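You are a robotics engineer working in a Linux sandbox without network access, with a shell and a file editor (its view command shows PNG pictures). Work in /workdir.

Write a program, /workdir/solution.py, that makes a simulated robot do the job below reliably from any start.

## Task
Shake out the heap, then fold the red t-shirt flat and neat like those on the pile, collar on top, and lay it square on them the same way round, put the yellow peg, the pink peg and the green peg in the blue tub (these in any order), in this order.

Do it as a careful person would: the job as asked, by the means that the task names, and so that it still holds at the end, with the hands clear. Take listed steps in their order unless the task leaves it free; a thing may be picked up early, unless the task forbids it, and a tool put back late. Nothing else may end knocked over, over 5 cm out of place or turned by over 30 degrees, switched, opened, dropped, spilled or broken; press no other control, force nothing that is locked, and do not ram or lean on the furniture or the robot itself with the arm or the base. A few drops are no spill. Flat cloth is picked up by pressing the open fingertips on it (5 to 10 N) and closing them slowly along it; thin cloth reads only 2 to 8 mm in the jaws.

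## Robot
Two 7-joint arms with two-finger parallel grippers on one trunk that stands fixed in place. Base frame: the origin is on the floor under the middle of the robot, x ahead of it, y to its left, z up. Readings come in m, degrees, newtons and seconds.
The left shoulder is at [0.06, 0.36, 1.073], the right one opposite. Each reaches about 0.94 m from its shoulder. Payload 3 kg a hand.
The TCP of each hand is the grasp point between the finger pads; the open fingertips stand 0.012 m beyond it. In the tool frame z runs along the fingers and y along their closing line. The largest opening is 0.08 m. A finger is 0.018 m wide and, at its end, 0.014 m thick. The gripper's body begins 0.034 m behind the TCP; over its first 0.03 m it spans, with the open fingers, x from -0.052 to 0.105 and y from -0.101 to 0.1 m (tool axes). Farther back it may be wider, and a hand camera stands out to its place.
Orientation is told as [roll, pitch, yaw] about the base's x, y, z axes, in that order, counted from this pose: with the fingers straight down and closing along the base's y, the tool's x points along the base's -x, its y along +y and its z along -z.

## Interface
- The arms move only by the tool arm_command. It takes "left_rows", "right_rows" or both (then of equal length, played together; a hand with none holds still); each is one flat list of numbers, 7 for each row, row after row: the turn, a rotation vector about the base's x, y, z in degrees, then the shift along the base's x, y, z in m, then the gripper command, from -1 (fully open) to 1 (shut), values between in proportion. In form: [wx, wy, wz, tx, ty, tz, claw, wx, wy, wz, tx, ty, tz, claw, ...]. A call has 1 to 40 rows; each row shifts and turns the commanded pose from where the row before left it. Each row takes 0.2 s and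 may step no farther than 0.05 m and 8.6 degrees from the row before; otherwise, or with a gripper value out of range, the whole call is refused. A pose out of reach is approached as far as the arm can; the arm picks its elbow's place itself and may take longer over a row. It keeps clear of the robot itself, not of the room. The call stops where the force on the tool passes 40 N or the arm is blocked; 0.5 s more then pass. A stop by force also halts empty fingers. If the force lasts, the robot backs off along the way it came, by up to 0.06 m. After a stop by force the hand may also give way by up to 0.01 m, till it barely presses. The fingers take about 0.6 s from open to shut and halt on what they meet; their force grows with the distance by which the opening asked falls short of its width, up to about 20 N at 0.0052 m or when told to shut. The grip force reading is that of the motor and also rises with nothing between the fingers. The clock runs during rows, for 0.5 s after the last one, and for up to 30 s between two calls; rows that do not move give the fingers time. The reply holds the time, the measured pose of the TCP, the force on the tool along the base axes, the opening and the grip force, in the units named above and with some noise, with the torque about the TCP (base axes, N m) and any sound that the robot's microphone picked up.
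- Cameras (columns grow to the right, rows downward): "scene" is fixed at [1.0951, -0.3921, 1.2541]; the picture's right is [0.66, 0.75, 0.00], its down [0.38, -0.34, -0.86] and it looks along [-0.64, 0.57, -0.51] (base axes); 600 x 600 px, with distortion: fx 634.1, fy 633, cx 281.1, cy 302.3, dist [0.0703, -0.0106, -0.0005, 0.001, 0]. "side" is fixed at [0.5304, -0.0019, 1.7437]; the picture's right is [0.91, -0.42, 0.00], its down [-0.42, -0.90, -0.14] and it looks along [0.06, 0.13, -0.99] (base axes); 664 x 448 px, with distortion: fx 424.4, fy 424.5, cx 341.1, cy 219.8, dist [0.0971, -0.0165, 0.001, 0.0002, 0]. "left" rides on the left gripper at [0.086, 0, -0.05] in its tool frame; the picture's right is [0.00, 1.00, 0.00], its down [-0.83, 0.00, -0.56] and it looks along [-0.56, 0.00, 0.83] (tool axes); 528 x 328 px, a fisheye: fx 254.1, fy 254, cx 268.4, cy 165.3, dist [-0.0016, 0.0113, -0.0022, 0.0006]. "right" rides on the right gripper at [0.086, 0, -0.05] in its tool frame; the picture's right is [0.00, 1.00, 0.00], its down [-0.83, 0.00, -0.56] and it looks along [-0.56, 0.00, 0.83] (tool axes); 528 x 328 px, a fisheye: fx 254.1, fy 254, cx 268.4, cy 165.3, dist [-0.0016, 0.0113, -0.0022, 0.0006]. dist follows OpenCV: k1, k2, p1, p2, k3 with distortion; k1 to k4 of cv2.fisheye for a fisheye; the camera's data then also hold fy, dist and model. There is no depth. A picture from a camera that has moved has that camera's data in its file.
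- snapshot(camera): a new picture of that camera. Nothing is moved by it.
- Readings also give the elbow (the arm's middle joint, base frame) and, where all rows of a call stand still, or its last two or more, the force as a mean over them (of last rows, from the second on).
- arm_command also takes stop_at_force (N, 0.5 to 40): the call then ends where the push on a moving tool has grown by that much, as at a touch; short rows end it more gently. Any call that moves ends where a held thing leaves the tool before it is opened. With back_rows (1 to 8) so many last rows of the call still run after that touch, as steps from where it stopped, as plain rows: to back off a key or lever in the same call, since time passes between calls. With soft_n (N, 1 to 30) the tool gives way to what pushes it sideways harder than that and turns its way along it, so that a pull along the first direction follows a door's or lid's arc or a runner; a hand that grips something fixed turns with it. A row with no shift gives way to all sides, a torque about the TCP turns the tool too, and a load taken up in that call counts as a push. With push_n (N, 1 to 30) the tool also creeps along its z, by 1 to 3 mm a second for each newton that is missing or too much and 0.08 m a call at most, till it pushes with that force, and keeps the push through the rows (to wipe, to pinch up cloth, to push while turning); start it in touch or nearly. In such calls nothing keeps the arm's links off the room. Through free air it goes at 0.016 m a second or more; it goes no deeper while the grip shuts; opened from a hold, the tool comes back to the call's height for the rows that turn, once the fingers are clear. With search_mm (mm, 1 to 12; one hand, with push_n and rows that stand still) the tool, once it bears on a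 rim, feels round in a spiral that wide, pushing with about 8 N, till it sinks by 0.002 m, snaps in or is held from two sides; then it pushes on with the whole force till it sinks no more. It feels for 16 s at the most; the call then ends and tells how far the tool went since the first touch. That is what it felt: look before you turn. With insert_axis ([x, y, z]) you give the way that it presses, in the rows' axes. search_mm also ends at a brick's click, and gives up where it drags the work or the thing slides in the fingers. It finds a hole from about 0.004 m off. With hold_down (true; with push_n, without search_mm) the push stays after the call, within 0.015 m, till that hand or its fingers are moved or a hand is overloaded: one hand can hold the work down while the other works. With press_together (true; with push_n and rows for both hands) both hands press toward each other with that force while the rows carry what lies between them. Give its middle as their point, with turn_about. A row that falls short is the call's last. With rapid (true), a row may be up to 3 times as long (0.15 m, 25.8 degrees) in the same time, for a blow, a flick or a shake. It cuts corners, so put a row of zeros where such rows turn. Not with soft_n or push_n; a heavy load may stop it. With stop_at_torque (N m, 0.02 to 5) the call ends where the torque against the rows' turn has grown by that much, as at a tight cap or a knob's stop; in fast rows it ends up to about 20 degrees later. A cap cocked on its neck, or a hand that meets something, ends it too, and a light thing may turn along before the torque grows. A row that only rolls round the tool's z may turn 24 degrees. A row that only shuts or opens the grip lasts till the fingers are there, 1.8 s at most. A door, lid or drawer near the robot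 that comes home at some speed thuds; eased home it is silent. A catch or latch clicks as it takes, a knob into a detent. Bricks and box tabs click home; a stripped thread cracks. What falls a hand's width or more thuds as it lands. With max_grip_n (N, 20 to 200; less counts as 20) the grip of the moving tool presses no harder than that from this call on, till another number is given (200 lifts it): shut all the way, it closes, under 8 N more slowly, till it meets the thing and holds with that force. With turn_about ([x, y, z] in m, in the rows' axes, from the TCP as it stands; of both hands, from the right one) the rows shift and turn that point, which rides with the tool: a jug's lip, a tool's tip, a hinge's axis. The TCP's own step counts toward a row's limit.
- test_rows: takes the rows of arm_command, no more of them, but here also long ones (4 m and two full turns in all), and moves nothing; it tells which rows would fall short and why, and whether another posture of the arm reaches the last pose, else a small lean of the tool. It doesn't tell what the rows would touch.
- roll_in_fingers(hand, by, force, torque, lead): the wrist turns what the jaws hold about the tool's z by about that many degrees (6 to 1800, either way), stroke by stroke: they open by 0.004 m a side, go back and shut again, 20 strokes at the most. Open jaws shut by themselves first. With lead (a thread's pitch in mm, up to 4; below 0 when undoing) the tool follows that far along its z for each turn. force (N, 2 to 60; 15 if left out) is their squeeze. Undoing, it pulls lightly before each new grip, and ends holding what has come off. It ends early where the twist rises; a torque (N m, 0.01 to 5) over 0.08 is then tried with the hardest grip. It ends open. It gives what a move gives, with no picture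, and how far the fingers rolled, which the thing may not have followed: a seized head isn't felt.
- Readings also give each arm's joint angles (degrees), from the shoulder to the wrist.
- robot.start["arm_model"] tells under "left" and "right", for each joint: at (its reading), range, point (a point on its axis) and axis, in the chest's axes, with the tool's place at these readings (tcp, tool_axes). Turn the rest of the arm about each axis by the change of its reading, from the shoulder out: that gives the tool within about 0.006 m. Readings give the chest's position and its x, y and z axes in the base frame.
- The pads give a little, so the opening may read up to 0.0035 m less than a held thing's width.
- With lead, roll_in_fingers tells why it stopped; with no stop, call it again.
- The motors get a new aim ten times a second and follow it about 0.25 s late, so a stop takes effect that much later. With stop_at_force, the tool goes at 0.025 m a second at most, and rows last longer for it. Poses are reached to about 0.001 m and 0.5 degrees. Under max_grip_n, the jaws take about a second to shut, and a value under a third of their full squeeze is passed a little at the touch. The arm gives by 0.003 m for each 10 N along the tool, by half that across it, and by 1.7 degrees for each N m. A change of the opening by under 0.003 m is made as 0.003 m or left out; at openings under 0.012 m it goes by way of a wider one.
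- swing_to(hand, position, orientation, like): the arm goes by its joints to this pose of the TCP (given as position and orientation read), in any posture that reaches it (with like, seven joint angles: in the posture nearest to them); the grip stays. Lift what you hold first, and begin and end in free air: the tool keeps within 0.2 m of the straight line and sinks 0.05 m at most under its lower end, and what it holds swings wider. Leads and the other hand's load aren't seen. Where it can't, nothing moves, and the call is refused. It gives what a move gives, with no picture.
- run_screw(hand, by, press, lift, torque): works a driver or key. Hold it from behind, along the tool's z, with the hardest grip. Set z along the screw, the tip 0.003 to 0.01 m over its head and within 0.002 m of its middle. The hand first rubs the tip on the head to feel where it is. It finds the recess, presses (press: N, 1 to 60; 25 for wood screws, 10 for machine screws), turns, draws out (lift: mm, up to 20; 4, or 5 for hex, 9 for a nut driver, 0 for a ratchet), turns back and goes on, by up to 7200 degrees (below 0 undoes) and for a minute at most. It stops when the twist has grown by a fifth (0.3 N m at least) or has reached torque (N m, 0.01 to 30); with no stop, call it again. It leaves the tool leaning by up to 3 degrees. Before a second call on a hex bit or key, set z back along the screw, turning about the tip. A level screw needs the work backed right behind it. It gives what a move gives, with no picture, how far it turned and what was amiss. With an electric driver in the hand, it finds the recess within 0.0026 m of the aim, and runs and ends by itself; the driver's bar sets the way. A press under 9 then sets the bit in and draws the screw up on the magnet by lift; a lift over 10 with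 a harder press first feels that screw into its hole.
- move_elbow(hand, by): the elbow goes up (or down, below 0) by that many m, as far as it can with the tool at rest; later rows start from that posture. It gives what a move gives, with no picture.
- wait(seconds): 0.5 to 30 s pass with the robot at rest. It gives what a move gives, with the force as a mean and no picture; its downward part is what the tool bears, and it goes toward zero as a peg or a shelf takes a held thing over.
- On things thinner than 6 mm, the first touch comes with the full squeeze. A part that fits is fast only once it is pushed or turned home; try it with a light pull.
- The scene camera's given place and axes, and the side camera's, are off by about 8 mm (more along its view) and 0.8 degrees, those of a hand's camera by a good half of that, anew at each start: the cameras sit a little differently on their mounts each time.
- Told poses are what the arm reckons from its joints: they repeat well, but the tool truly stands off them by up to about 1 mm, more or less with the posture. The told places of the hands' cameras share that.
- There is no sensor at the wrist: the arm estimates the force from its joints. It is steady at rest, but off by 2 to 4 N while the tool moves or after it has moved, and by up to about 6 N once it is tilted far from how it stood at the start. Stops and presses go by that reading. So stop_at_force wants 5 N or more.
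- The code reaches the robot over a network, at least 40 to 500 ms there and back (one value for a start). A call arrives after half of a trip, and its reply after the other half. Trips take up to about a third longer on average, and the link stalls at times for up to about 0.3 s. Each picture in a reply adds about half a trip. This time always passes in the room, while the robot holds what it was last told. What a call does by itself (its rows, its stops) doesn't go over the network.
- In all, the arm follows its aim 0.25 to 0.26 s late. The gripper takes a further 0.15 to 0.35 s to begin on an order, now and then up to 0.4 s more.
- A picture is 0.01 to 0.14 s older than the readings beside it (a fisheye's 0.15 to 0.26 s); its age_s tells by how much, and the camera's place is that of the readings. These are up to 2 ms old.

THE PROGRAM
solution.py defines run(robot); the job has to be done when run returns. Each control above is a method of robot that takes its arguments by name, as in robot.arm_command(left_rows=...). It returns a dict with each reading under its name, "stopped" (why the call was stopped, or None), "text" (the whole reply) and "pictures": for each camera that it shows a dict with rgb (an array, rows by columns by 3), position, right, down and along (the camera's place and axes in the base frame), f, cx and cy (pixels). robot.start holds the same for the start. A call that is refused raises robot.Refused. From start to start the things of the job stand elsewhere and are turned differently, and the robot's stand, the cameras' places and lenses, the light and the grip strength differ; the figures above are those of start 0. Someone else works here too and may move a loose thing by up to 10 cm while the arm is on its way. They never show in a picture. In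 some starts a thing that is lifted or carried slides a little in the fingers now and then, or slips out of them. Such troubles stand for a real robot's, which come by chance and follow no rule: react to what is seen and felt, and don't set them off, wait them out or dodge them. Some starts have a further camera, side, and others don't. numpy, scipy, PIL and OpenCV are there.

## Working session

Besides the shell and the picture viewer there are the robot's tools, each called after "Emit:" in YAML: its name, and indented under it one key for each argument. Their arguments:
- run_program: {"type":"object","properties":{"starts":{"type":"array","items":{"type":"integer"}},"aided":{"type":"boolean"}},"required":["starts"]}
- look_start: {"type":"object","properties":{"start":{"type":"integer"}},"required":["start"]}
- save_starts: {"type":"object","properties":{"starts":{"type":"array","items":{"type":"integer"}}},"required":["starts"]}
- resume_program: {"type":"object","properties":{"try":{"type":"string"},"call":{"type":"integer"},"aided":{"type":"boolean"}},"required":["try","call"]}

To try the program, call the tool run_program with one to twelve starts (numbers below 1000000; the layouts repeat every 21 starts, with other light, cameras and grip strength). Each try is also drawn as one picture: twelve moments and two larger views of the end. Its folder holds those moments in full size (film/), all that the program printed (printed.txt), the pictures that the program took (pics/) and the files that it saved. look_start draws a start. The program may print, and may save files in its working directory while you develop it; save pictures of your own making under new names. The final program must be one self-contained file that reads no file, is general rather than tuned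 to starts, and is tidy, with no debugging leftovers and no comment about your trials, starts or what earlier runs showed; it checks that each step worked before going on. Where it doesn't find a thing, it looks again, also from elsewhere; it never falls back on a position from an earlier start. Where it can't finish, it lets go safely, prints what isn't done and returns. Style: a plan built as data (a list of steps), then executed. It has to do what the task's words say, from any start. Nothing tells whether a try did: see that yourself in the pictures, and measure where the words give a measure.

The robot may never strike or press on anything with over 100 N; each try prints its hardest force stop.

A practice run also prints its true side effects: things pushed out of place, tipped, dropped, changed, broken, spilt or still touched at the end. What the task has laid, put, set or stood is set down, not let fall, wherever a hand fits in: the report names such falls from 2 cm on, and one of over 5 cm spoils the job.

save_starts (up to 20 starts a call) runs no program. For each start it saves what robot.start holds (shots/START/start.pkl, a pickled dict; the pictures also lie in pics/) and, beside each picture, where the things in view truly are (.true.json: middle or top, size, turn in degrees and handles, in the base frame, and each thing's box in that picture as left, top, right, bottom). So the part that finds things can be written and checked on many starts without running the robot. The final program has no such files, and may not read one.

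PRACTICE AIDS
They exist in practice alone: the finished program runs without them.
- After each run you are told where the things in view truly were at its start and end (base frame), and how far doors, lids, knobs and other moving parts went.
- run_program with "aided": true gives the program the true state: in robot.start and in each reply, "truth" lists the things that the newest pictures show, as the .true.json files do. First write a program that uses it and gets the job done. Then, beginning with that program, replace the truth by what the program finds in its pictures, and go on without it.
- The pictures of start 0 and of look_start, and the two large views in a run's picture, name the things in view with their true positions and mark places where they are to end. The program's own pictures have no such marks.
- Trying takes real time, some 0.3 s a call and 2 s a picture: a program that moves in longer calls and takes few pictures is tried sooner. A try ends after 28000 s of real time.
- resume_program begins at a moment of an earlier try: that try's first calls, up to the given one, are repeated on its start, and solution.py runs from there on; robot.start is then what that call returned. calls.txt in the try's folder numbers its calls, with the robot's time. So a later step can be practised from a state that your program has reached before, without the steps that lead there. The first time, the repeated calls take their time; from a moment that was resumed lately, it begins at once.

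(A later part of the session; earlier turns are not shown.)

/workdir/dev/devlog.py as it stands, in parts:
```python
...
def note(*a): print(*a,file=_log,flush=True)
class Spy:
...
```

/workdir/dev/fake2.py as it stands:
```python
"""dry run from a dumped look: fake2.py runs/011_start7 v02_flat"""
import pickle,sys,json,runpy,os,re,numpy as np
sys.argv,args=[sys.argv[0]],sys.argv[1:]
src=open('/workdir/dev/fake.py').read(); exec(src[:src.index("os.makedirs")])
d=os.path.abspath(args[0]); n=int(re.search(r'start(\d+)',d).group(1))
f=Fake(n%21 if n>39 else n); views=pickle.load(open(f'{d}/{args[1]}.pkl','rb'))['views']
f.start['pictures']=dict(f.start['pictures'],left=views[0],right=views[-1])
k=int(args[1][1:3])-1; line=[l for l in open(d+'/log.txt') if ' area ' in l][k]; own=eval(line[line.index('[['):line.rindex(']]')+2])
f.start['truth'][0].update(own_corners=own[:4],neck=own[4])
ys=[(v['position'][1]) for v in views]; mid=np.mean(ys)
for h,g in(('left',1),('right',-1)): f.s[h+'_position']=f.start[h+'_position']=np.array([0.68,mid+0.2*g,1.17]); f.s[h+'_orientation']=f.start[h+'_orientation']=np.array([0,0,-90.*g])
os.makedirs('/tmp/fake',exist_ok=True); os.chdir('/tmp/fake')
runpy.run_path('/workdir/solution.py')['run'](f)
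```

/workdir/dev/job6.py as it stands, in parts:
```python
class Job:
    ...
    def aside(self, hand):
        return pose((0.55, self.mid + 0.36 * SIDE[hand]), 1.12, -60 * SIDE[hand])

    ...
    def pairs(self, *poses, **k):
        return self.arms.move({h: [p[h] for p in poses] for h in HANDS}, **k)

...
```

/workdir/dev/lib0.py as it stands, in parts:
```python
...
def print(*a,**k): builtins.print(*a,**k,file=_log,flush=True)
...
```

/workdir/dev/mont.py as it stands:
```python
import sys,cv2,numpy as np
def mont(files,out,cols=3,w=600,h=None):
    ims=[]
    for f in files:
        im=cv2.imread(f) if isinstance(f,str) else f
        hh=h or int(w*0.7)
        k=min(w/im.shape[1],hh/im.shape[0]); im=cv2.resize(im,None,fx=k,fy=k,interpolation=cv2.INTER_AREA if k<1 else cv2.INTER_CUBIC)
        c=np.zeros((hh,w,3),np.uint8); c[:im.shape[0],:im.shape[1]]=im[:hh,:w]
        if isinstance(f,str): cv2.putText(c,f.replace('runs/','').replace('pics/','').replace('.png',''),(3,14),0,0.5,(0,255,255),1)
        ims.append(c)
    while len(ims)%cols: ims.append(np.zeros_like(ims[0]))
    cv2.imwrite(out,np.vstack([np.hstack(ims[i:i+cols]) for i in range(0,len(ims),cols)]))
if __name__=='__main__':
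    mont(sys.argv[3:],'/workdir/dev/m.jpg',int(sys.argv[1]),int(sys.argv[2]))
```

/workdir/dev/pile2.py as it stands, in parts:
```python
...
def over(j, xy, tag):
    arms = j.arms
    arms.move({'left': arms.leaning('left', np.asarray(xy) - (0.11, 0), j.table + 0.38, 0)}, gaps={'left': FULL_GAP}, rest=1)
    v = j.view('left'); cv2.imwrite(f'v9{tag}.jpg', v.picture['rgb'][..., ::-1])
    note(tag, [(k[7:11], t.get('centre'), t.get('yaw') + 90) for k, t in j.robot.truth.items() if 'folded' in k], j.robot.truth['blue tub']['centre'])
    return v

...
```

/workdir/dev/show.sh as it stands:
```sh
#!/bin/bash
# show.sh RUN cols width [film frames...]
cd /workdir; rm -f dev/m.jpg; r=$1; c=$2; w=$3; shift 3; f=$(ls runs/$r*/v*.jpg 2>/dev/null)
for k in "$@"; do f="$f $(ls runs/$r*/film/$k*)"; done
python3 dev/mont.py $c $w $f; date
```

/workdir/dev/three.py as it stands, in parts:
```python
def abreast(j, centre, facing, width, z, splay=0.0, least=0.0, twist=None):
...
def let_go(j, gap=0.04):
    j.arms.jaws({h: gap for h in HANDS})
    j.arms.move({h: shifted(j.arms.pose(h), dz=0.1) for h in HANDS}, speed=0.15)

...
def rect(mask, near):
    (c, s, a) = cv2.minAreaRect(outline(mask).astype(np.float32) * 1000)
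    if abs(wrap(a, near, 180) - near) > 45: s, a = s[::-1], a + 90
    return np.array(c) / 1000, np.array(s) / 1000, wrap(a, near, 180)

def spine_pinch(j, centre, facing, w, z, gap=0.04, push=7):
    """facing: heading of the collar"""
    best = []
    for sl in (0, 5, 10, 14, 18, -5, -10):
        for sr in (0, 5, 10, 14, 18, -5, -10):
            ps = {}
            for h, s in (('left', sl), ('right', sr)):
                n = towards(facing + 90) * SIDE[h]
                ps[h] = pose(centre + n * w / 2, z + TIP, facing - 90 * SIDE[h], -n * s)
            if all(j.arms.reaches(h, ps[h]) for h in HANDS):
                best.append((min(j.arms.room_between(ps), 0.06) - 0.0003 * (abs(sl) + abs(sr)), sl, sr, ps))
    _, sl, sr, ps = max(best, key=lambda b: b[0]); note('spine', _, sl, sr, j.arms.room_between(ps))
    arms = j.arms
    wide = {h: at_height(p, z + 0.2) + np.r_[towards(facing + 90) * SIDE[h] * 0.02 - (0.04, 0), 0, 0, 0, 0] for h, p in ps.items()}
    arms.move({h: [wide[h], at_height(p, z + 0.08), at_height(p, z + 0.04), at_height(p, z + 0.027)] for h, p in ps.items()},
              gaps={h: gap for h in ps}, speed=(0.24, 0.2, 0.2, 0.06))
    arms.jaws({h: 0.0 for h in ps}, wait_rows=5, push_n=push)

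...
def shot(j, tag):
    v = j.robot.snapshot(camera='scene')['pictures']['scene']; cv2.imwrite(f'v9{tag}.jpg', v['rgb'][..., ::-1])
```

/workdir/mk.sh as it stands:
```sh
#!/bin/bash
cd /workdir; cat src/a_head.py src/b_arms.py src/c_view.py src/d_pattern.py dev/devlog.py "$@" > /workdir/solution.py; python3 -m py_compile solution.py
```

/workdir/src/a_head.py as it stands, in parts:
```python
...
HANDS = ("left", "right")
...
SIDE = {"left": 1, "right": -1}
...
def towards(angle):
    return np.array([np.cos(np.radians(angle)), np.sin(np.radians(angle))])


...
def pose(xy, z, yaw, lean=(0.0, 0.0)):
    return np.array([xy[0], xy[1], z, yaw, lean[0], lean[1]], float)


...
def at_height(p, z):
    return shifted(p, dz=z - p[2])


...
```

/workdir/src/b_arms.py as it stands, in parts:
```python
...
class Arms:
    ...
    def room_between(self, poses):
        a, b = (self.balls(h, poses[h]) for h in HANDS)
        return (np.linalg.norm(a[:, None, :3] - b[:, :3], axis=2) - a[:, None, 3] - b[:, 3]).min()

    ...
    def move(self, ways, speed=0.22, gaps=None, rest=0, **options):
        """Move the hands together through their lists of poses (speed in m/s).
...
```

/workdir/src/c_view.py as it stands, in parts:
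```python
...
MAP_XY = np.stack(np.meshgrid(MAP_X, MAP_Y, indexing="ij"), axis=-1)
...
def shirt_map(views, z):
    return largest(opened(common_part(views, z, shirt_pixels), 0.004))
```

```bash
cd /workdir && cut -c1-200 runs/025_start19/log.txt; dev/show.sh 025 2 600; tail -1 runs/025_start19/calls.txt
```

```text
  #1 t=180.1 w=3  R[ 0.55 -0.37  1.12][ 0  0 60]F[-0.7  0.7  2. ] 79.5mm 0.1N  
  #2 t=183.5 w=6  L[0.749 0.38  1.121][0 0 0]F[-0.4 -1.4 -1.2] 79.7mm 0.1N  
0 [('gree', [0.867, 0.389, 0.771], 4.0), ('blue', [0.871, 0.393, 0.75], 3.0)] [0.645, 0.342, 0.765]
pile [0.869 0.388] [0.216 0.181] 5.7105937004089355
shove left [0.869 0.388 5.711] [ 0.85  0.11 -8.  ] ideal 0.015 offset -0.015
  #4 t=188.8 w=11  L[0.843 0.51  0.763][  5  -5 -84]F[-0.4 -0.4 -0.2] 79.7mm 0.1N  
  #5 t=197.1 w=21  L[0.832 0.236 0.883][  5  -5 -98]F[-0.3 -0.5 -0.8] 79.7mm 0.0N  
  #6 t=200.9 w=23  L[0.741 0.11  1.121][0 0 0]F[ 0.1 -0.3 -1.2] 79.7mm 0.0N  
1 [('gree', [0.869, 0.113, 0.771], -8.0), ('blue', [0.87, 0.107, 0.75], -9.0)] [0.645, 0.342, 0.765]
pile [0.87  0.111] [0.215 0.181] -6.340187072753906
  #8 t=206.1 w=29  L[0.779 0.12  0.788][ 12   0 -96]F[ 0.8 -1.3 -0.5] 79.7mm 0.1N  
  #9 t=208.3 w=32 {'push_n': 10} L[0.781 0.12  0.779][ 13   0 -96]F[-5.1 -0.4  7.6] 79.4mm 0.0N  
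  #10 t=216.8 w=47 {'push_n': 10} L[0.677 0.12  0.777][ 14   0 -96]F[ 5.9 -0.9 11.8] 80.0mm 1.4N  
  #11 t=218.2 w=49  L[0.672 0.121 0.869][ 12   0 -96]F[ 0.3 -1.  -1.6] 79.7mm 0.1N  
  #12 t=222.1 w=52  L[0.665 0.109 1.12 ][0 0 0]F[-0.1 -1.3 -1.3] 79.7mm 0.0N  
2 [('gree', [0.765, 0.111, 0.771], -9.0), ('blue', [0.772, 0.105, 0.75], -11.0)] [0.645, 0.342, 0.765]
pile [0.767 0.109] [0.217 0.181] -7.1250152587890625
  #14 t=226.1 w=56  L[0.679 0.191 1.17 ][  0   0 -90]F[-0.5 -1.  -1. ] 79.7mm 0.0N R[ 0.68 -0.21  1.17][ 0  0 90]F[-0.2 -0.3  1.3] 79.5mm 0.0N  
packet area 0.0433 own [[0.731, -0.077, 0.745], [0.717, -0.211, 0.748], [0.681, -0.117, 0.755], [0.707, -0.119, 0.75], [0.746, -0.143, 0.742]] 0.3
[ 0.639 -0.131] [0.222 0.226] 0.0
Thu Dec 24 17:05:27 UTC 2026
80 226.9 s snapshot
```

View /workdir/dev/m.jpg

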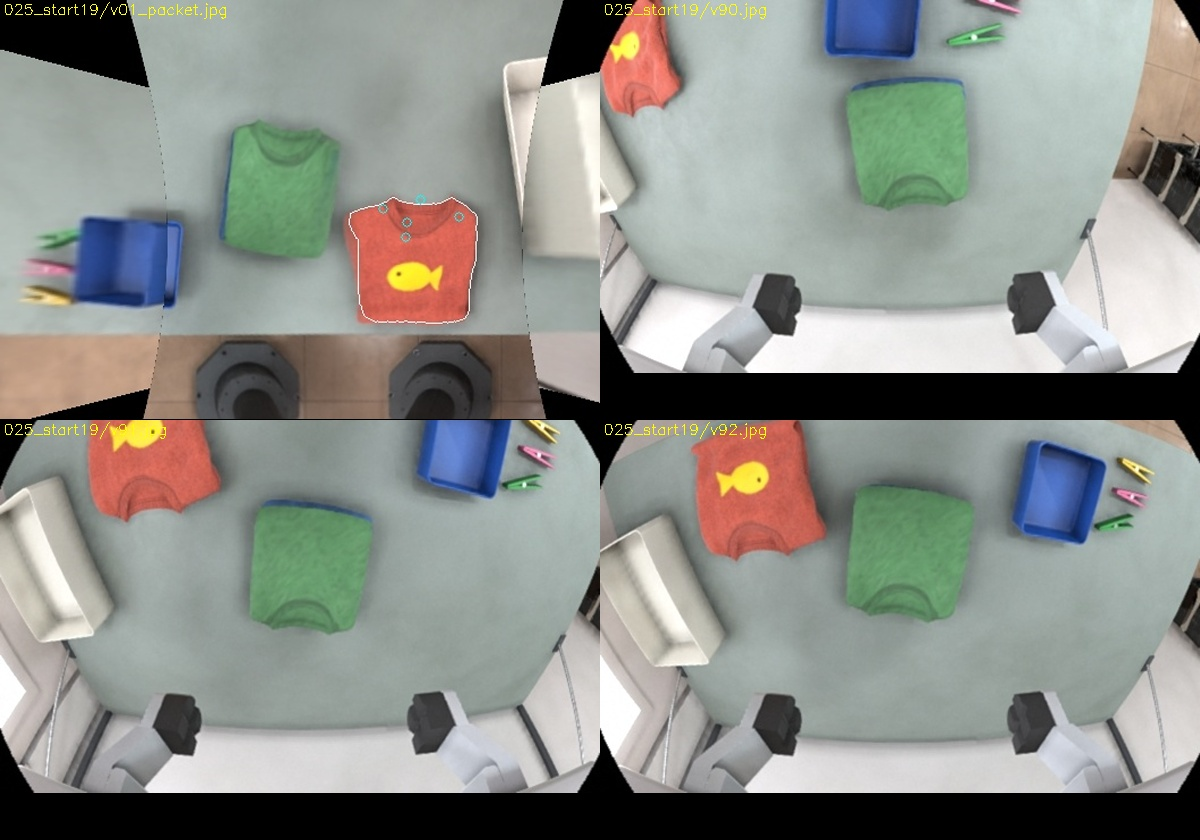

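```bash
cd /workdir && python3 - <<'E'
s=open('dev/three.py').read()
s=s.replace("gap=0.04, push=7):","gap=0.04, push=7, roll=0):").replace("facing - 90 * SIDE[h], -n * s)","facing - 90 * SIDE[h], -n * s + towards(facing) * roll)").replace("at_height(p, z + 0.027)]","at_height(p, z + 0.03)]")
open('dev/three.py','w').write(s)
E
cat > dev/e17.py <<'E'

def red_on_pile(j, xy, tag):
    v = over(j, xy, tag); m = shirt_map([v], j.table + 0.06); note('red', rect(m, 0), MAP_XY[m].mean(axis=0), j.robot.truth['small red t-shirt'])
    return m

def run(robot):
    robot = Spy(robot); j = Job(robot); arms = j.arms; T = 0.74
    try:
        j.mid = -0.01; at = np.array([0.767, 0.109, -8.0]); w = 0.13
        spine = np.array([0.528 + 0.018, -0.131])
        spine_pinch(j, spine, 0, w, T, gap=0.05, push=11, roll=4)
        j.pairs(abreast(j, spine + (0.04, 0), 0, w, T + 0.12, splay=18), abreast(j, spine + (0.14, 0), 0, w, T + 0.29, splay=20), abreast(j, (0.70, -0.1), 0, w, T + 0.30, splay=24), speed=0.12)
        shot(j, '0_hang')
        j.pairs(abreast(j, (0.8, 0.1), at[2], w, T + 0.31, splay=24), speed=0.12)
        s0 = at[:2] - towards(at[2]) * 0.105; z = T + PILE_H; length = 0.2
        pts = [(length + 0.02, length + 0.05), (length + 0.02, length + 0.015), (length * 0.55, length * 0.55 + 0.015), (0.05, 0.06), (0.02, 0.03)]
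        j.pairs(*[abreast(j, s0 + towards(at[2]) * d, at[2], w, z + h, splay=24 if h > 0.1 else 18) for d, h in pts], speed=[0.15] + [0.1] * 4)
        let_go(j)
        arms.move({'right': j.aside('right')})
        red_on_pile(j, at[:2], '1'); shot(j, '2_on')
    except Exception as e:
        note('TROUBLE', traceback.format_exc()); print(e)
E
./mk.sh dev/job6.py dev/three.py dev/pile2.py dev/e17.py; python3 dev/fake2.py runs/020_start19 v01_packet; head -8 /tmp/fake/log.txt | cut -c1-200
```

```text
spine 0.03967637471106403 18 18 0.050476374711064025
  #1 t=3.5 w=0  L[ 0.546 -0.066  0.77 ][  4 -18 -91]F[0. 0. 0.] 50.0mm 0.1N R[ 0.546 -0.196  0.77 ][ -4 -18  91]F[0. 0. 0.] 50.0mm 0.1N  
  #2 t=5.4 w=0 {'push_n': 11} L[ 0.546 -0.066  0.77 ][  4 -18 -91]F[0. 0. 0.] 3.0mm 0.1N R[ 0.546 -0.196  0.77 ][ -4 -18  91]F[0. 0. 0.] 3.0mm 0.1N  
  #3 t=9.3 w=0  L[ 0.7   -0.035  1.04 ][  0 -24 -90]F[0. 0. 0.] 3.0mm 0.1N R[ 0.7   -0.165  1.04 ][  0 -24  90]F[0. 0. 0.] 3.0mm 0.1N  
  #5 t=12.0 w=0  L[0.809 0.164 1.05 ][  0 -24 -98]F[0. 0. 0.] 3.0mm 0.1N R[0.791 0.036 1.05 ][ -3 -24  83]F[0. 0. 0.] 3.0mm 0.1N  
  #6 t=17.1 w=0  L[0.692 0.185 0.812][  0 -18 -98]F[0. 0. 0.] 3.0mm 0.1N R[0.674 0.056 0.812][  0 -18  82]F[0. 0. 0.] 3.0mm 0.1N  
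  #7 t=18.0 w=0  L[0.692 0.185 0.812][  0 -18 -98]F[0. 0. 0.] 40.0mm 0.1N R[0.674 0.056 0.812][  0 -18  82]F[0. 0. 0.] 40.0mm 0.1N  
  #8 t=19.5 w=0  L[0.692 0.185 0.912][  0 -18 -98]F[0. 0. 0.] 40.0mm 0.1N R[0.674 0.056 0.912][  0 -18  82]F[0. 0. 0.] 40.0mm 0.1N  
```

Emit:
resume_program:
  try: "025_start19"
  call: 80
  aided: true

```text
start 19: the program ran to its end; ended at 259 s after 12 calls; force stops 0; side effects: tee pile was pushed out of place; picture: runs/026_start19/film.png
truly, at the start (base frame, m): small red t-shirt middle [0.767, -0.01, 0.772], its own corners (two of the hem, then the upper outer ends) [[0.846, -0.005, 0.741], [0.774, -0.014, 0.741], [0.718, 0.089, 0.741], [0.822, -0.086, 0.741]], the middle of its top edge [0.683, 0.013, 0.745], 20% lying open; yellow peg middle [0.58, 0.504, 0.749], turned -101.0 degrees; peg tub top [0.645, 0.342, 0.744], turned -96.0 degrees; pink peg middle [0.63, 0.505, 0.749], turned -95.0 degrees; green peg middle [0.687, 0.482, 0.749], turned -74.0 degrees; blue tub middle [0.645, 0.342, 0.765], turned -96.0 degrees
truly, at the end (base frame, m): small red t-shirt middle [0.76, 0.113, 0.793], its own corners (two of the hem, then the upper outer ends) [[0.857, 0.135, 0.79], [0.84, 0.022, 0.79], [0.799, 0.122, 0.793], [0.826, 0.117, 0.79]], the middle of its top edge [0.87, 0.094, 0.783], 31% lying open; yellow peg middle [0.58, 0.504, 0.749], turned -101.0 degrees; peg tub top [0.645, 0.342, 0.744], turned -96.0 degrees; pink peg middle [0.63, 0.505, 0.749], turned -95.0 degrees; green peg middle [0.687, 0.482, 0.749], turned -74.0 degrees; folded green t-shirt middle [0.765, 0.111, 0.771], turned -99.0 degrees; folded blue t-shirt middle [0.772, 0.105, 0.75], turned -101.0 degrees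; blue tub middle [0.645, 0.342, 0.765], turned -96.0 degrees; washing basket middle [0.809, -0.416, 0.785], turned 8.0 degrees
```

```bash
cd /workdir && cut -c1-400 runs/026_start19/log.txt; dev/show.sh 026 3 560; tail -1 runs/026_start19/calls.txt
```

```text
spine 0.03967637471106403 18 18 0.050476374711064025
  #1 t=230.8 w=51  L[ 0.546 -0.066  0.77 ][  4 -18 -91]F[-1.5 -1.8 -0.2] 49.8mm 0.1N R[ 0.546 -0.196  0.77 ][ -4 -18  91]F[1.2 0.1 1.9] 49.6mm 0.0N  
  #2 t=234.3 w=76 {'push_n': 11} L[ 0.55  -0.072  0.761][  5 -18 -91]F[ 0.9 -1.9 12.4] 6.7mm 34.8N R[ 0.549 -0.192  0.761][ -5 -18  91]F[ 0.5 -0.8 11.1] 8.5mm 11.3N  
  #3 t=238.3 w=100  L[ 0.697 -0.033  1.033][ -1 -24 -90]F[ 0.  -3.3 -1.8] 6.6mm 34.8N R[ 0.698 -0.164  1.035][  1 -24  90]F[0.  1.1 0.4] 8.2mm 10.0N  
  #5 t=242.0 w=122  L[0.808 0.165 1.05 ][  0 -24 -98]F[-1.5 -1.9 -0.3] 6.6mm 34.8N R[0.791 0.036 1.051][ -3 -24  83]F[0.5 0.7 0. ] 8.2mm 9.9N  
  #6 t=247.4 w=161  L[0.693 0.185 0.812][  0 -18 -98]F[ 0.9 -1.7 -0.6] 6.4mm 34.7N R[0.674 0.056 0.811][  0 -18  82]F[0.6 0.8 0.6] 8.0mm 8.7N  
  #7 t=248.9 w=173  L[0.693 0.185 0.812][  0 -18 -98]F[ 0.7 -1.2 -0.5] 40.3mm 0.0N R[0.674 0.056 0.811][  0 -18  82]F[0.1 0.5 0.7] 40.0mm 0.0N  
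  #8 t=250.5 w=183  L[0.693 0.185 0.912][  0 -18 -98]F[ 0.7 -1.4 -1.4] 40.3mm 0.1N R[0.674 0.056 0.911][  0 -18  82]F[1.2 1.7 0.6] 40.0mm 0.0N  
  #9 t=253.8 w=185  R[ 0.55  -0.37   1.121][ 0  0 60]F[0.3 1.5 0.7] 40.0mm 0.0N  
  #10 t=257.8 w=189  L[0.657 0.108 1.12 ][0 0 0]F[-0.1 -1.2 -0.5] 80.0mm 0.1N  
1 [('gree', [0.765, 0.111, 0.771], -9.0), ('blue', [0.772, 0.105, 0.75], -11.0)] [0.645, 0.342, 0.765]
red (array([0.762, 0.11 ]), array([0.217, 0.23 ]), -3.5763320922851562) [0.762 0.109] {'name': 'small red t-shirt', 'centre': [0.76, 0.113, 0.793], 'corners': [[0.831, -0.012, 0.778], [0.863, 0.215, 0.781], [0.677, 0.216, 0.804], [0.658, 0.027, 0.788]], 'top_z': 0.814, 'own_corners': [[0.857, 0.135, 0.79], [0.84, 0.022, 0.79], [0.799, 0.122, 0.793], [0.826, 0.117, 0.79]], 'lies_open': 0.31, 'neck'
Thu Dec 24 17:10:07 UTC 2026
92 258.7 s snapshot
```

View /workdir/dev/m.jpg

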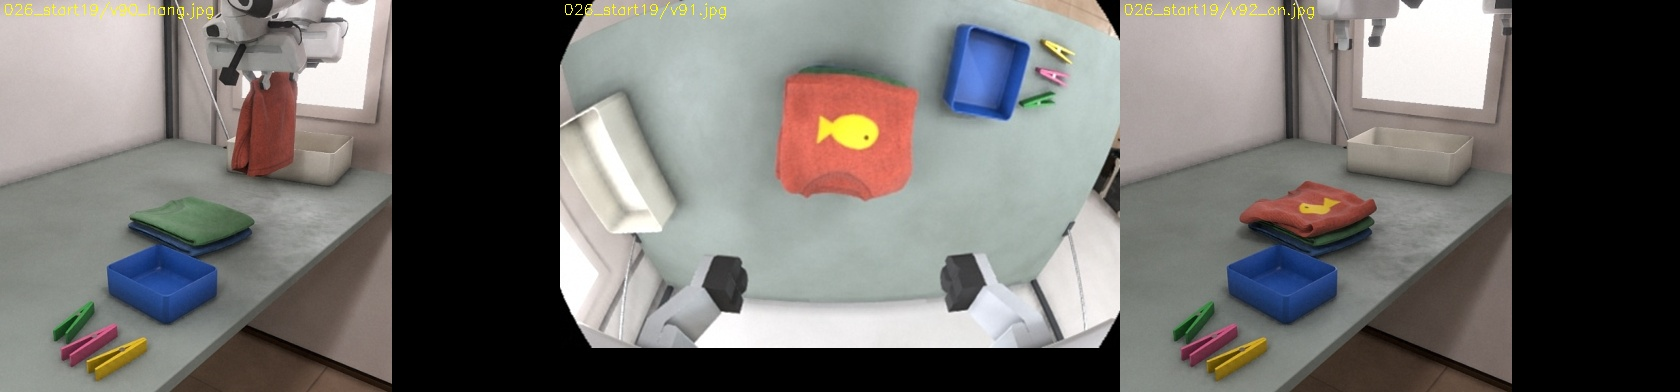

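```bash
cd /workdir
cat > dev/e18.py <<'E'

def run(robot):
    robot = Spy(robot); j = Job(robot); arms = j.arms; T = 0.74
    for centre, facing, splay in (((0.66, -0.05), 0, 18), ((0.66, -0.05), 0, 23), ((0.68, -0.04), 65, 20)):
        try:
            j.pairs(abreast(j, centre, facing / 2, 0.25, 1.0, splay=splay), abreast(j, centre, facing, 0.17, 0.93, splay=splay), gaps={h: 0.07 for h in HANDS})
            for w in np.arange(0.14, 0.05, -0.01):
                ps = abreast(j, centre, facing, w, 0.93, splay=splay)
                j.pairs(ps, speed=0.05)
                now = {h: arms.pose(h) for h in HANDS}; d = np.linalg.norm(now['left'][:3] - now['right'][:3])
                note('W', facing, splay, round(w, 3), round(d, 4), round(arms.room_between(ps), 3))
                if d > w + 0.008: break
        except Exception as e:
            note('TROUBLE', e)
E
./mk.sh dev/job6.py dev/three.py dev/pile2.py dev/e18.py
```

```text
(no output)
```

Emit:
run_program:
  starts: [19]

```text
start 19: the program ran to its end; ended at 42 s after 30 calls; force stops 0; side effects: none; picture: runs/027_start19/film.png
truly, at the start (base frame, m): small red t-shirt middle [0.767, -0.01, 0.772], its own corners (two of the hem, then the upper outer ends) [[0.846, -0.005, 0.741], [0.774, -0.014, 0.741], [0.718, 0.089, 0.741], [0.822, -0.086, 0.741]], the middle of its top edge [0.683, 0.013, 0.745], 20% lying open; yellow peg middle [0.58, 0.504, 0.749], turned -101.0 degrees; peg tub top [0.645, 0.342, 0.744], turned -96.0 degrees; pink peg middle [0.63, 0.505, 0.749], turned -95.0 degrees; green peg middle [0.687, 0.482, 0.749], turned -74.0 degrees; blue tub middle [0.645, 0.342, 0.765], turned -96.0 degrees
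truly, at the end (base frame, m): small red t-shirt middle [0.767, -0.01, 0.772], its own corners (two of the hem, then the upper outer ends) [[0.846, -0.005, 0.741], [0.774, -0.014, 0.741], [0.718, 0.089, 0.741], [0.822, -0.086, 0.741]], the middle of its top edge [0.683, 0.013, 0.745], 20% lying open; yellow peg middle [0.58, 0.504, 0.749], turned -101.0 degrees; peg tub top [0.645, 0.342, 0.744], turned -96.0 degrees; pink peg middle [0.63, 0.505, 0.749], turned -95.0 degrees; green peg middle [0.687, 0.482, 0.749], turned -74.0 degrees; washing basket middle [0.797, -0.401, 0.785], turned 8.0 degrees; blue tub middle [0.645, 0.342, 0.765], turned -96.0 degrees
```

```bash
cd /workdir && grep -B1 "TROU" runs/027_start19/log.txt | cut -c1-400; grep "^W" runs/027_start19/log.txt | paste -sd'|'
```

```text
W 0 18 0.14 0.1403 0.061|W 0 18 0.13 0.1309 0.051|W 0 18 0.12 0.12 0.041|W 0 18 0.11 0.1101 0.031|W 0 18 0.1 0.0992 0.021|W 0 18 0.09 0.0905 0.011|W 0 18 0.08 0.0801 0.001|W 0 18 0.07 0.0709 -0.009|W 0 18 0.06 0.0696 -0.019|W 0 23 0.14 0.1403 0.072|W 0 23 0.13 0.1308 0.062|W 0 23 0.12 0.1199 0.052|W 0 23 0.11 0.1092 0.042|W 0 23 0.1 0.1008 0.032|W 0 23 0.09 0.0901 0.022|W 0 23 0.08 0.0797 0.012|W 0 23 0.07 0.07 0.002|W 0 23 0.06 0.0606 -0.008|W 65 20 0.14 0.1418 0.065|W 65 20 0.13 0.1287 0.055|W 65 20 0.12 0.1204 0.045|W 65 20 0.11 0.1104 0.035|W 65 20 0.1 0.0997 0.025|W 65 20 0.09 0.0896 0.015|W 65 20 0.08 0.0806 0.005|W 65 20 0.07 0.0696 -0.005|W 65 20 0.06 0.066 -0.015
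```

```bash
cd /workdir && ls && ls dev src runs && wc -l src/*.py dev/*.py
```

```text
__pycache__
dev
mk.sh
pics
runs
shots
solution.py
src
start0
dev:
devlog.py
e1.py
e10.py
e11.py
e12.py
e13.py
e14.py
e15.py
e16.py
e17.py
e18.py
e2.py
e3.py
e4.py
e5.py
e6.py
e7.py
e8.py
e9.py
fake.py
fake2.py
fold.py
job6.py
kin.py
lib.py
lib0.py
m.jpg
m1.jpg
m_scene_a.jpg
m_scene_b.jpg
m_side_a.jpg
m_side_b.jpg
mont.py
pile.py
pile2.py
show.sh
strip.py
t_fit.py
t_lay.py
three.py
two.py

runs:
003_start39
004_start0
005_start0
005_start2
005_start6
005_start7
006_start0
006_start6
006_start7
007_start0
007_start12
007_start13
007_start17
007_start19
007_start2
007_start7
007_start8
008_start0
008_start19
008_start2
008_start3
008_start7
008_start8
009_start0
009_start1
009_start15
009_start19
009_start2
009_start20
009_start3
009_start7
010_start19
011_start7
012_start7
013_start7
014_start7
015_start7
016_start19
017_start19
018_start19
019_start19
020_start19
021_start19
022_start19
023_start19
024_start13
024_start17
024_start5
024_start8
025_start19
026_start19
027_start19

src:
a_head.py
b_arms.py
c_view.py
d_pattern.py
   66 src/a_head.py
  150 src/b_arms.py
  137 src/c_view.py
   84 src/d_pattern.py
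   32 dev/devlog.py
   11 dev/e1.py
   36 dev/e10.py
   35 dev/e11.py
   17 dev/e12.py
   15 dev/e13.py
   14 dev/e14.py
   23 dev/e15.py
   14 dev/e16.py
   22 dev/e17.py
   14 dev/e18.py
   17 dev/e2.py
   23 dev/e3.py
   26 dev/e4.py
   25 dev/e5.py
  134 dev/e6.py
   29 dev/e7.py
   28 dev/e8.py
   20 dev/e9.py
   21 dev/fake.py
   13 dev/fake2.py
   20 dev/fold.py
  109 dev/job6.py
   24 dev/kin.py
   20 dev/lib.py
  107 dev/lib0.py
   14 dev/mont.py
   14 dev/pile.py
   51 dev/pile2.py
   12 dev/strip.py
    9 dev/t_fit.py
   15 dev/t_lay.py
   54 dev/three.py
   16 dev/two.py
 1471 total
```

```bash
cd /workdir && cat src/a_head.py src/b_arms.py
```

```text
"""Shake out a t-shirt, fold it, lay it on the pile, and put three pegs in a tub.

All places are in the table's frame: the base frame turned about z, so that x
runs from the near edge into the table and y along that edge to the left.
A pose is [x, y, z, yaw, lean_x, lean_y] in m and degrees: yaw is the heading in
which the hand's camera faces, and the fingers lean from straight down towards
(lean_x, lean_y).
"""
import itertools

import cv2
import numpy as np
from scipy import ndimage, optimize
from scipy.spatial.transform import Rotation

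HANDS = ("left", "right")
OTHER = {"left": "right", "right": "left"}
SIDE = {"left": 1, "right": -1}
FINGERS_DOWN = np.diag([-1.0, 1.0, -1.0])
FULL_GAP = 0.08
TIP = 0.012                      # the fingertips stand this far beyond the TCP


class Trouble(Exception):
    """A step did not work out."""


# ------------------------------------------------------------------ geometry

def heading(v):
    return float(np.degrees(np.arctan2(v[1], v[0])))


def towards(angle):
    return np.array([np.cos(np.radians(angle)), np.sin(np.radians(angle))])


def unit(v):
    return np.asarray(v, float) / max(np.linalg.norm(v), 1e-9)


def wrap(angle, about=0.0, period=360.0):
    return (angle - about + period / 2) % period - period / 2 + about


def turn(angle):
    c, s = towards(angle)
    return np.array([[c, -s, 0.0], [s, c, 0.0], [0.0, 0.0, 1.0]])


def pose(xy, z, yaw, lean=(0.0, 0.0)):
    return np.array([xy[0], xy[1], z, yaw, lean[0], lean[1]], float)


def shifted(p, dx=0.0, dy=0.0, dz=0.0):
    return p + np.array([dx, dy, dz, 0.0, 0.0, 0.0])


def at_height(p, z):
    return shifted(p, dz=z - p[2])


def tool_axes(p):
    lean = Rotation.from_rotvec([p[5], -p[4], 0.0], degrees=True).as_matrix()
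    return lean @ turn(p[3]) @ FINGERS_DOWN


# ---------------------------------------------------------------------- arms

UPPER_ARM, FOREARM, WRIST_TO_TCP, WRIST_OFFSET = 0.3266, 0.3928, 0.207, 0.088
FOREARM_KINK = np.radians(12.1)
STRETCH = 0.708                  # shoulder to wrist, a little short of straight
YAW_RANGE = (-95.0, 185.0)       # of the right hand against its arm; the left is mirrored
# Balls (x, y, z, radius in tool axes) that cover the hand, and the corners of its underside.
HAND_BALLS = np.array([[0, y, -0.07, 0.04] for y in (-0.07, 0, 0.07)]
                      + [[0.086, 0, -0.06, 0.03], [-0.035, 0, -0.06, 0.025], [0, 0, -0.01, 0.025]]
                      + [[0, 0, z, 0.06] for z in (-0.14, -0.2, -0.25)])
UNDERSIDE = np.array([[x, y, -0.034] for x in (-0.03, 0.03) for y in (-0.1, -0.05, 0.05, 0.1)]
                     + [[x, y, -0.034] for x in (-0.052, 0.105) for y in (-0.025, 0.025)])


class Arms:
    """Both arms: what they can reach, and moves along lists of poses."""

    def __init__(self, robot):
        self.robot = robot
        self.last = robot.start
        self.frame = 0.0
        self.gap = {h: FULL_GAP if self.last[h + "_finger_gap"] > 0.02 else 0.0 for h in HANDS}

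    # -- model

    def shoulder(self, hand):
        return turn(-self.frame) @ np.array([0.06, 0.36 * SIDE[hand], 1.073])

    def bearing(self, hand, xy):
        return heading(np.asarray(xy)[:2] - self.shoulder(hand)[:2])

    def limb(self, hand, p):
        """Elbow and wrist at this pose, with the elbow up, and the reach to spare."""
        shoulder, z = self.shoulder(hand), tool_axes(p)[:, 2]
        flange = p[:3] - WRIST_TO_TCP * z
        forearm = flange - shoulder
        for _ in range(3):
            wrist = flange - WRIST_OFFSET * unit(forearm - z * (forearm @ z))
            span = wrist - shoulder
            length = min(np.linalg.norm(span), UPPER_ARM + FOREARM - 1e-3)
            out = np.append(unit(span[:2]), 0.0)
            rise = np.arctan2(span[2], np.hypot(*span[:2])) + np.arccos(np.clip(
                (UPPER_ARM ** 2 + length ** 2 - FOREARM ** 2) / (2 * UPPER_ARM * length), -1, 1))
            elbow = shoulder + UPPER_ARM * (out * np.cos(rise) + [0, 0, np.sin(rise)])
            slope = np.arctan2((wrist - elbow)[2], (wrist - elbow) @ out) - FOREARM_KINK
            forearm = out * np.cos(slope) + [0, 0, np.sin(slope)]
            if forearm @ z > 0.95:
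                break
        return elbow, wrist, STRETCH - np.linalg.norm(span)

    def reaches(self, hand, p):
        twist = -SIDE[hand] * (p[3] - self.bearing(hand, p))
        return YAW_RANGE[0] <= twist <= YAW_RANGE[1] and self.limb(hand, p)[2] >= 0

    def balls(self, hand, p):
        elbow, wrist, _ = self.limb(hand, p)
        arm = [[*(wrist + (elbow - wrist) * t), 0.065] for t in np.linspace(0, 1, 6)]
        centres = p[:3] + HAND_BALLS[:, :3] @ tool_axes(p).T
        return np.vstack([np.column_stack([centres, HAND_BALLS[:, 3]]), arm])

    def room_between(self, poses):
        a, b = (self.balls(h, poses[h]) for h in HANDS)
        return (np.linalg.norm(a[:, None, :3] - b[:, :3], axis=2) - a[:, None, 3] - b[:, 3]).min()

    def leaning(self, hand, xy, z, yaw, least=0.0, most=70.0):
        """The pose with the least outward lean that reaches this place."""
        out = towards(self.bearing(hand, xy))
        for lean in np.append(np.arange(least, most, 2.5), most):
            p = pose(xy, z, yaw, out * lean)
            if self.limb(hand, p)[2] >= 0:
                break
        return p

    def yaw_within_range(self, hand, xy, yaw):
        twist = np.clip(-SIDE[hand] * (yaw - self.bearing(hand, xy)), *YAW_RANGE)
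        return self.bearing(hand, xy) - SIDE[hand] * twist

    # -- readings

    def pose(self, hand):
        back = turn(-self.frame)
        xyz = back @ self.last[hand + "_position"]
        tilt = back @ Rotation.from_euler("xyz", self.last[hand + "_orientation"], degrees=True).as_matrix()
        z = -tilt[:, 2]
        lean = unit(z[:2]) * np.degrees(np.arccos(np.clip(-z[2], -1, 1)))
        upright = Rotation.from_rotvec([-lean[1], lean[0], 0.0], degrees=True).as_matrix() @ tilt
        middle = self.bearing(hand, xyz) - SIDE[hand] * np.mean(YAW_RANGE)
        return pose(xyz, xyz[2], wrap(heading(upright[:, 0]), middle), lean)

    def force(self, hand):
        return turn(-self.frame) @ self.last[hand + "_force"]

    def opening(self, hand):
        return self.last[hand + "_finger_gap"]

    # -- moves

    def _send(self, rows, **options):
        self.last = self.robot.arm_command(
            **{h + "_rows": [float(x) for x in np.ravel(r)] for h, r in rows.items()}, **options)
        return self.last["stopped"]

    def move(self, ways, speed=0.22, gaps=None, rest=0, **options):
        """Move the hands together through their lists of poses (speed in m/s).

        gaps gives the openings to take on the way. Returns whether a touch that was
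        asked for ended the move; any other stop, or falling short, is a Trouble.
        """
        ways = {h: [self.pose(h), *np.atleast_2d(w)] for h, w in ways.items()}
        legs = len(next(iter(ways.values()))) - 1
        speeds = np.broadcast_to(speed, legs)
        most_turn = 24.0 if options.get("rapid") else 8.0
        paths = {h: [w[0]] for h, w in ways.items()}
        for i in range(legs):
            steps = [w[i + 1] - w[i] for w in ways.values()]
            count = max(1, *(int(np.ceil(max(np.linalg.norm(s[:3]) / (speeds[i] * 0.2),
                                             (abs(s[3]) + np.hypot(s[4], s[5])) / most_turn) - 1e-6))
                             for s in steps))
            for h, w in ways.items():
                paths[h] += [w[i] + (w[i + 1] - w[i]) * (k + 1) / count for k in range(count)]
        self.gap.update(gaps or {})
        rows, forth = {}, turn(self.frame)
        for h, path in paths.items():
            path += [path[-1]] * rest
            rows[h] = [[*forth @ Rotation.from_matrix(tool_axes(b) @ tool_axes(a).T).as_rotvec(degrees=True),
                        *forth @ (b[:3] - a[:3]), 1 - 2 * self.gap[h] / FULL_GAP]
                       for a, b in zip(path, path[1:])]
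        for first in range(0, len(next(iter(rows.values()))), 40):
            stopped = self._send({h: r[first:first + 40] for h, r in rows.items()}, **options)
            if stopped and "as much as was asked" in stopped:
                return True
            if stopped:
                raise Trouble(stopped)
        for h, w in ways.items():
            if "push_n" not in options and np.linalg.norm(self.pose(h)[:3] - w[-1][:3]) > 0.02:
                raise Trouble(f"the {h} hand fell short of {w[-1].round(3)} at {self.pose(h).round(3)}")
        return False

    def jaws(self, gaps, wait_rows=0, **options):
        """Set the openings with the hands at rest, after wait_rows rows as they are."""
        rows = {h: [[0] * 6 + [1 - 2 * g / FULL_GAP] for g in [self.gap[h]] * wait_rows + [gap]]
                for h, gap in gaps.items()}
        self.gap.update(gaps)
        return self._send(rows, **options)

    def shake(self, hands, strokes=3, depth=0.11):
        self.move({h: [shifted(self.pose(h), dz=dz) for dz in (-depth, 0.0) * strokes] for h in hands},
                  speed=0.7, rest=2, rapid=True)
```

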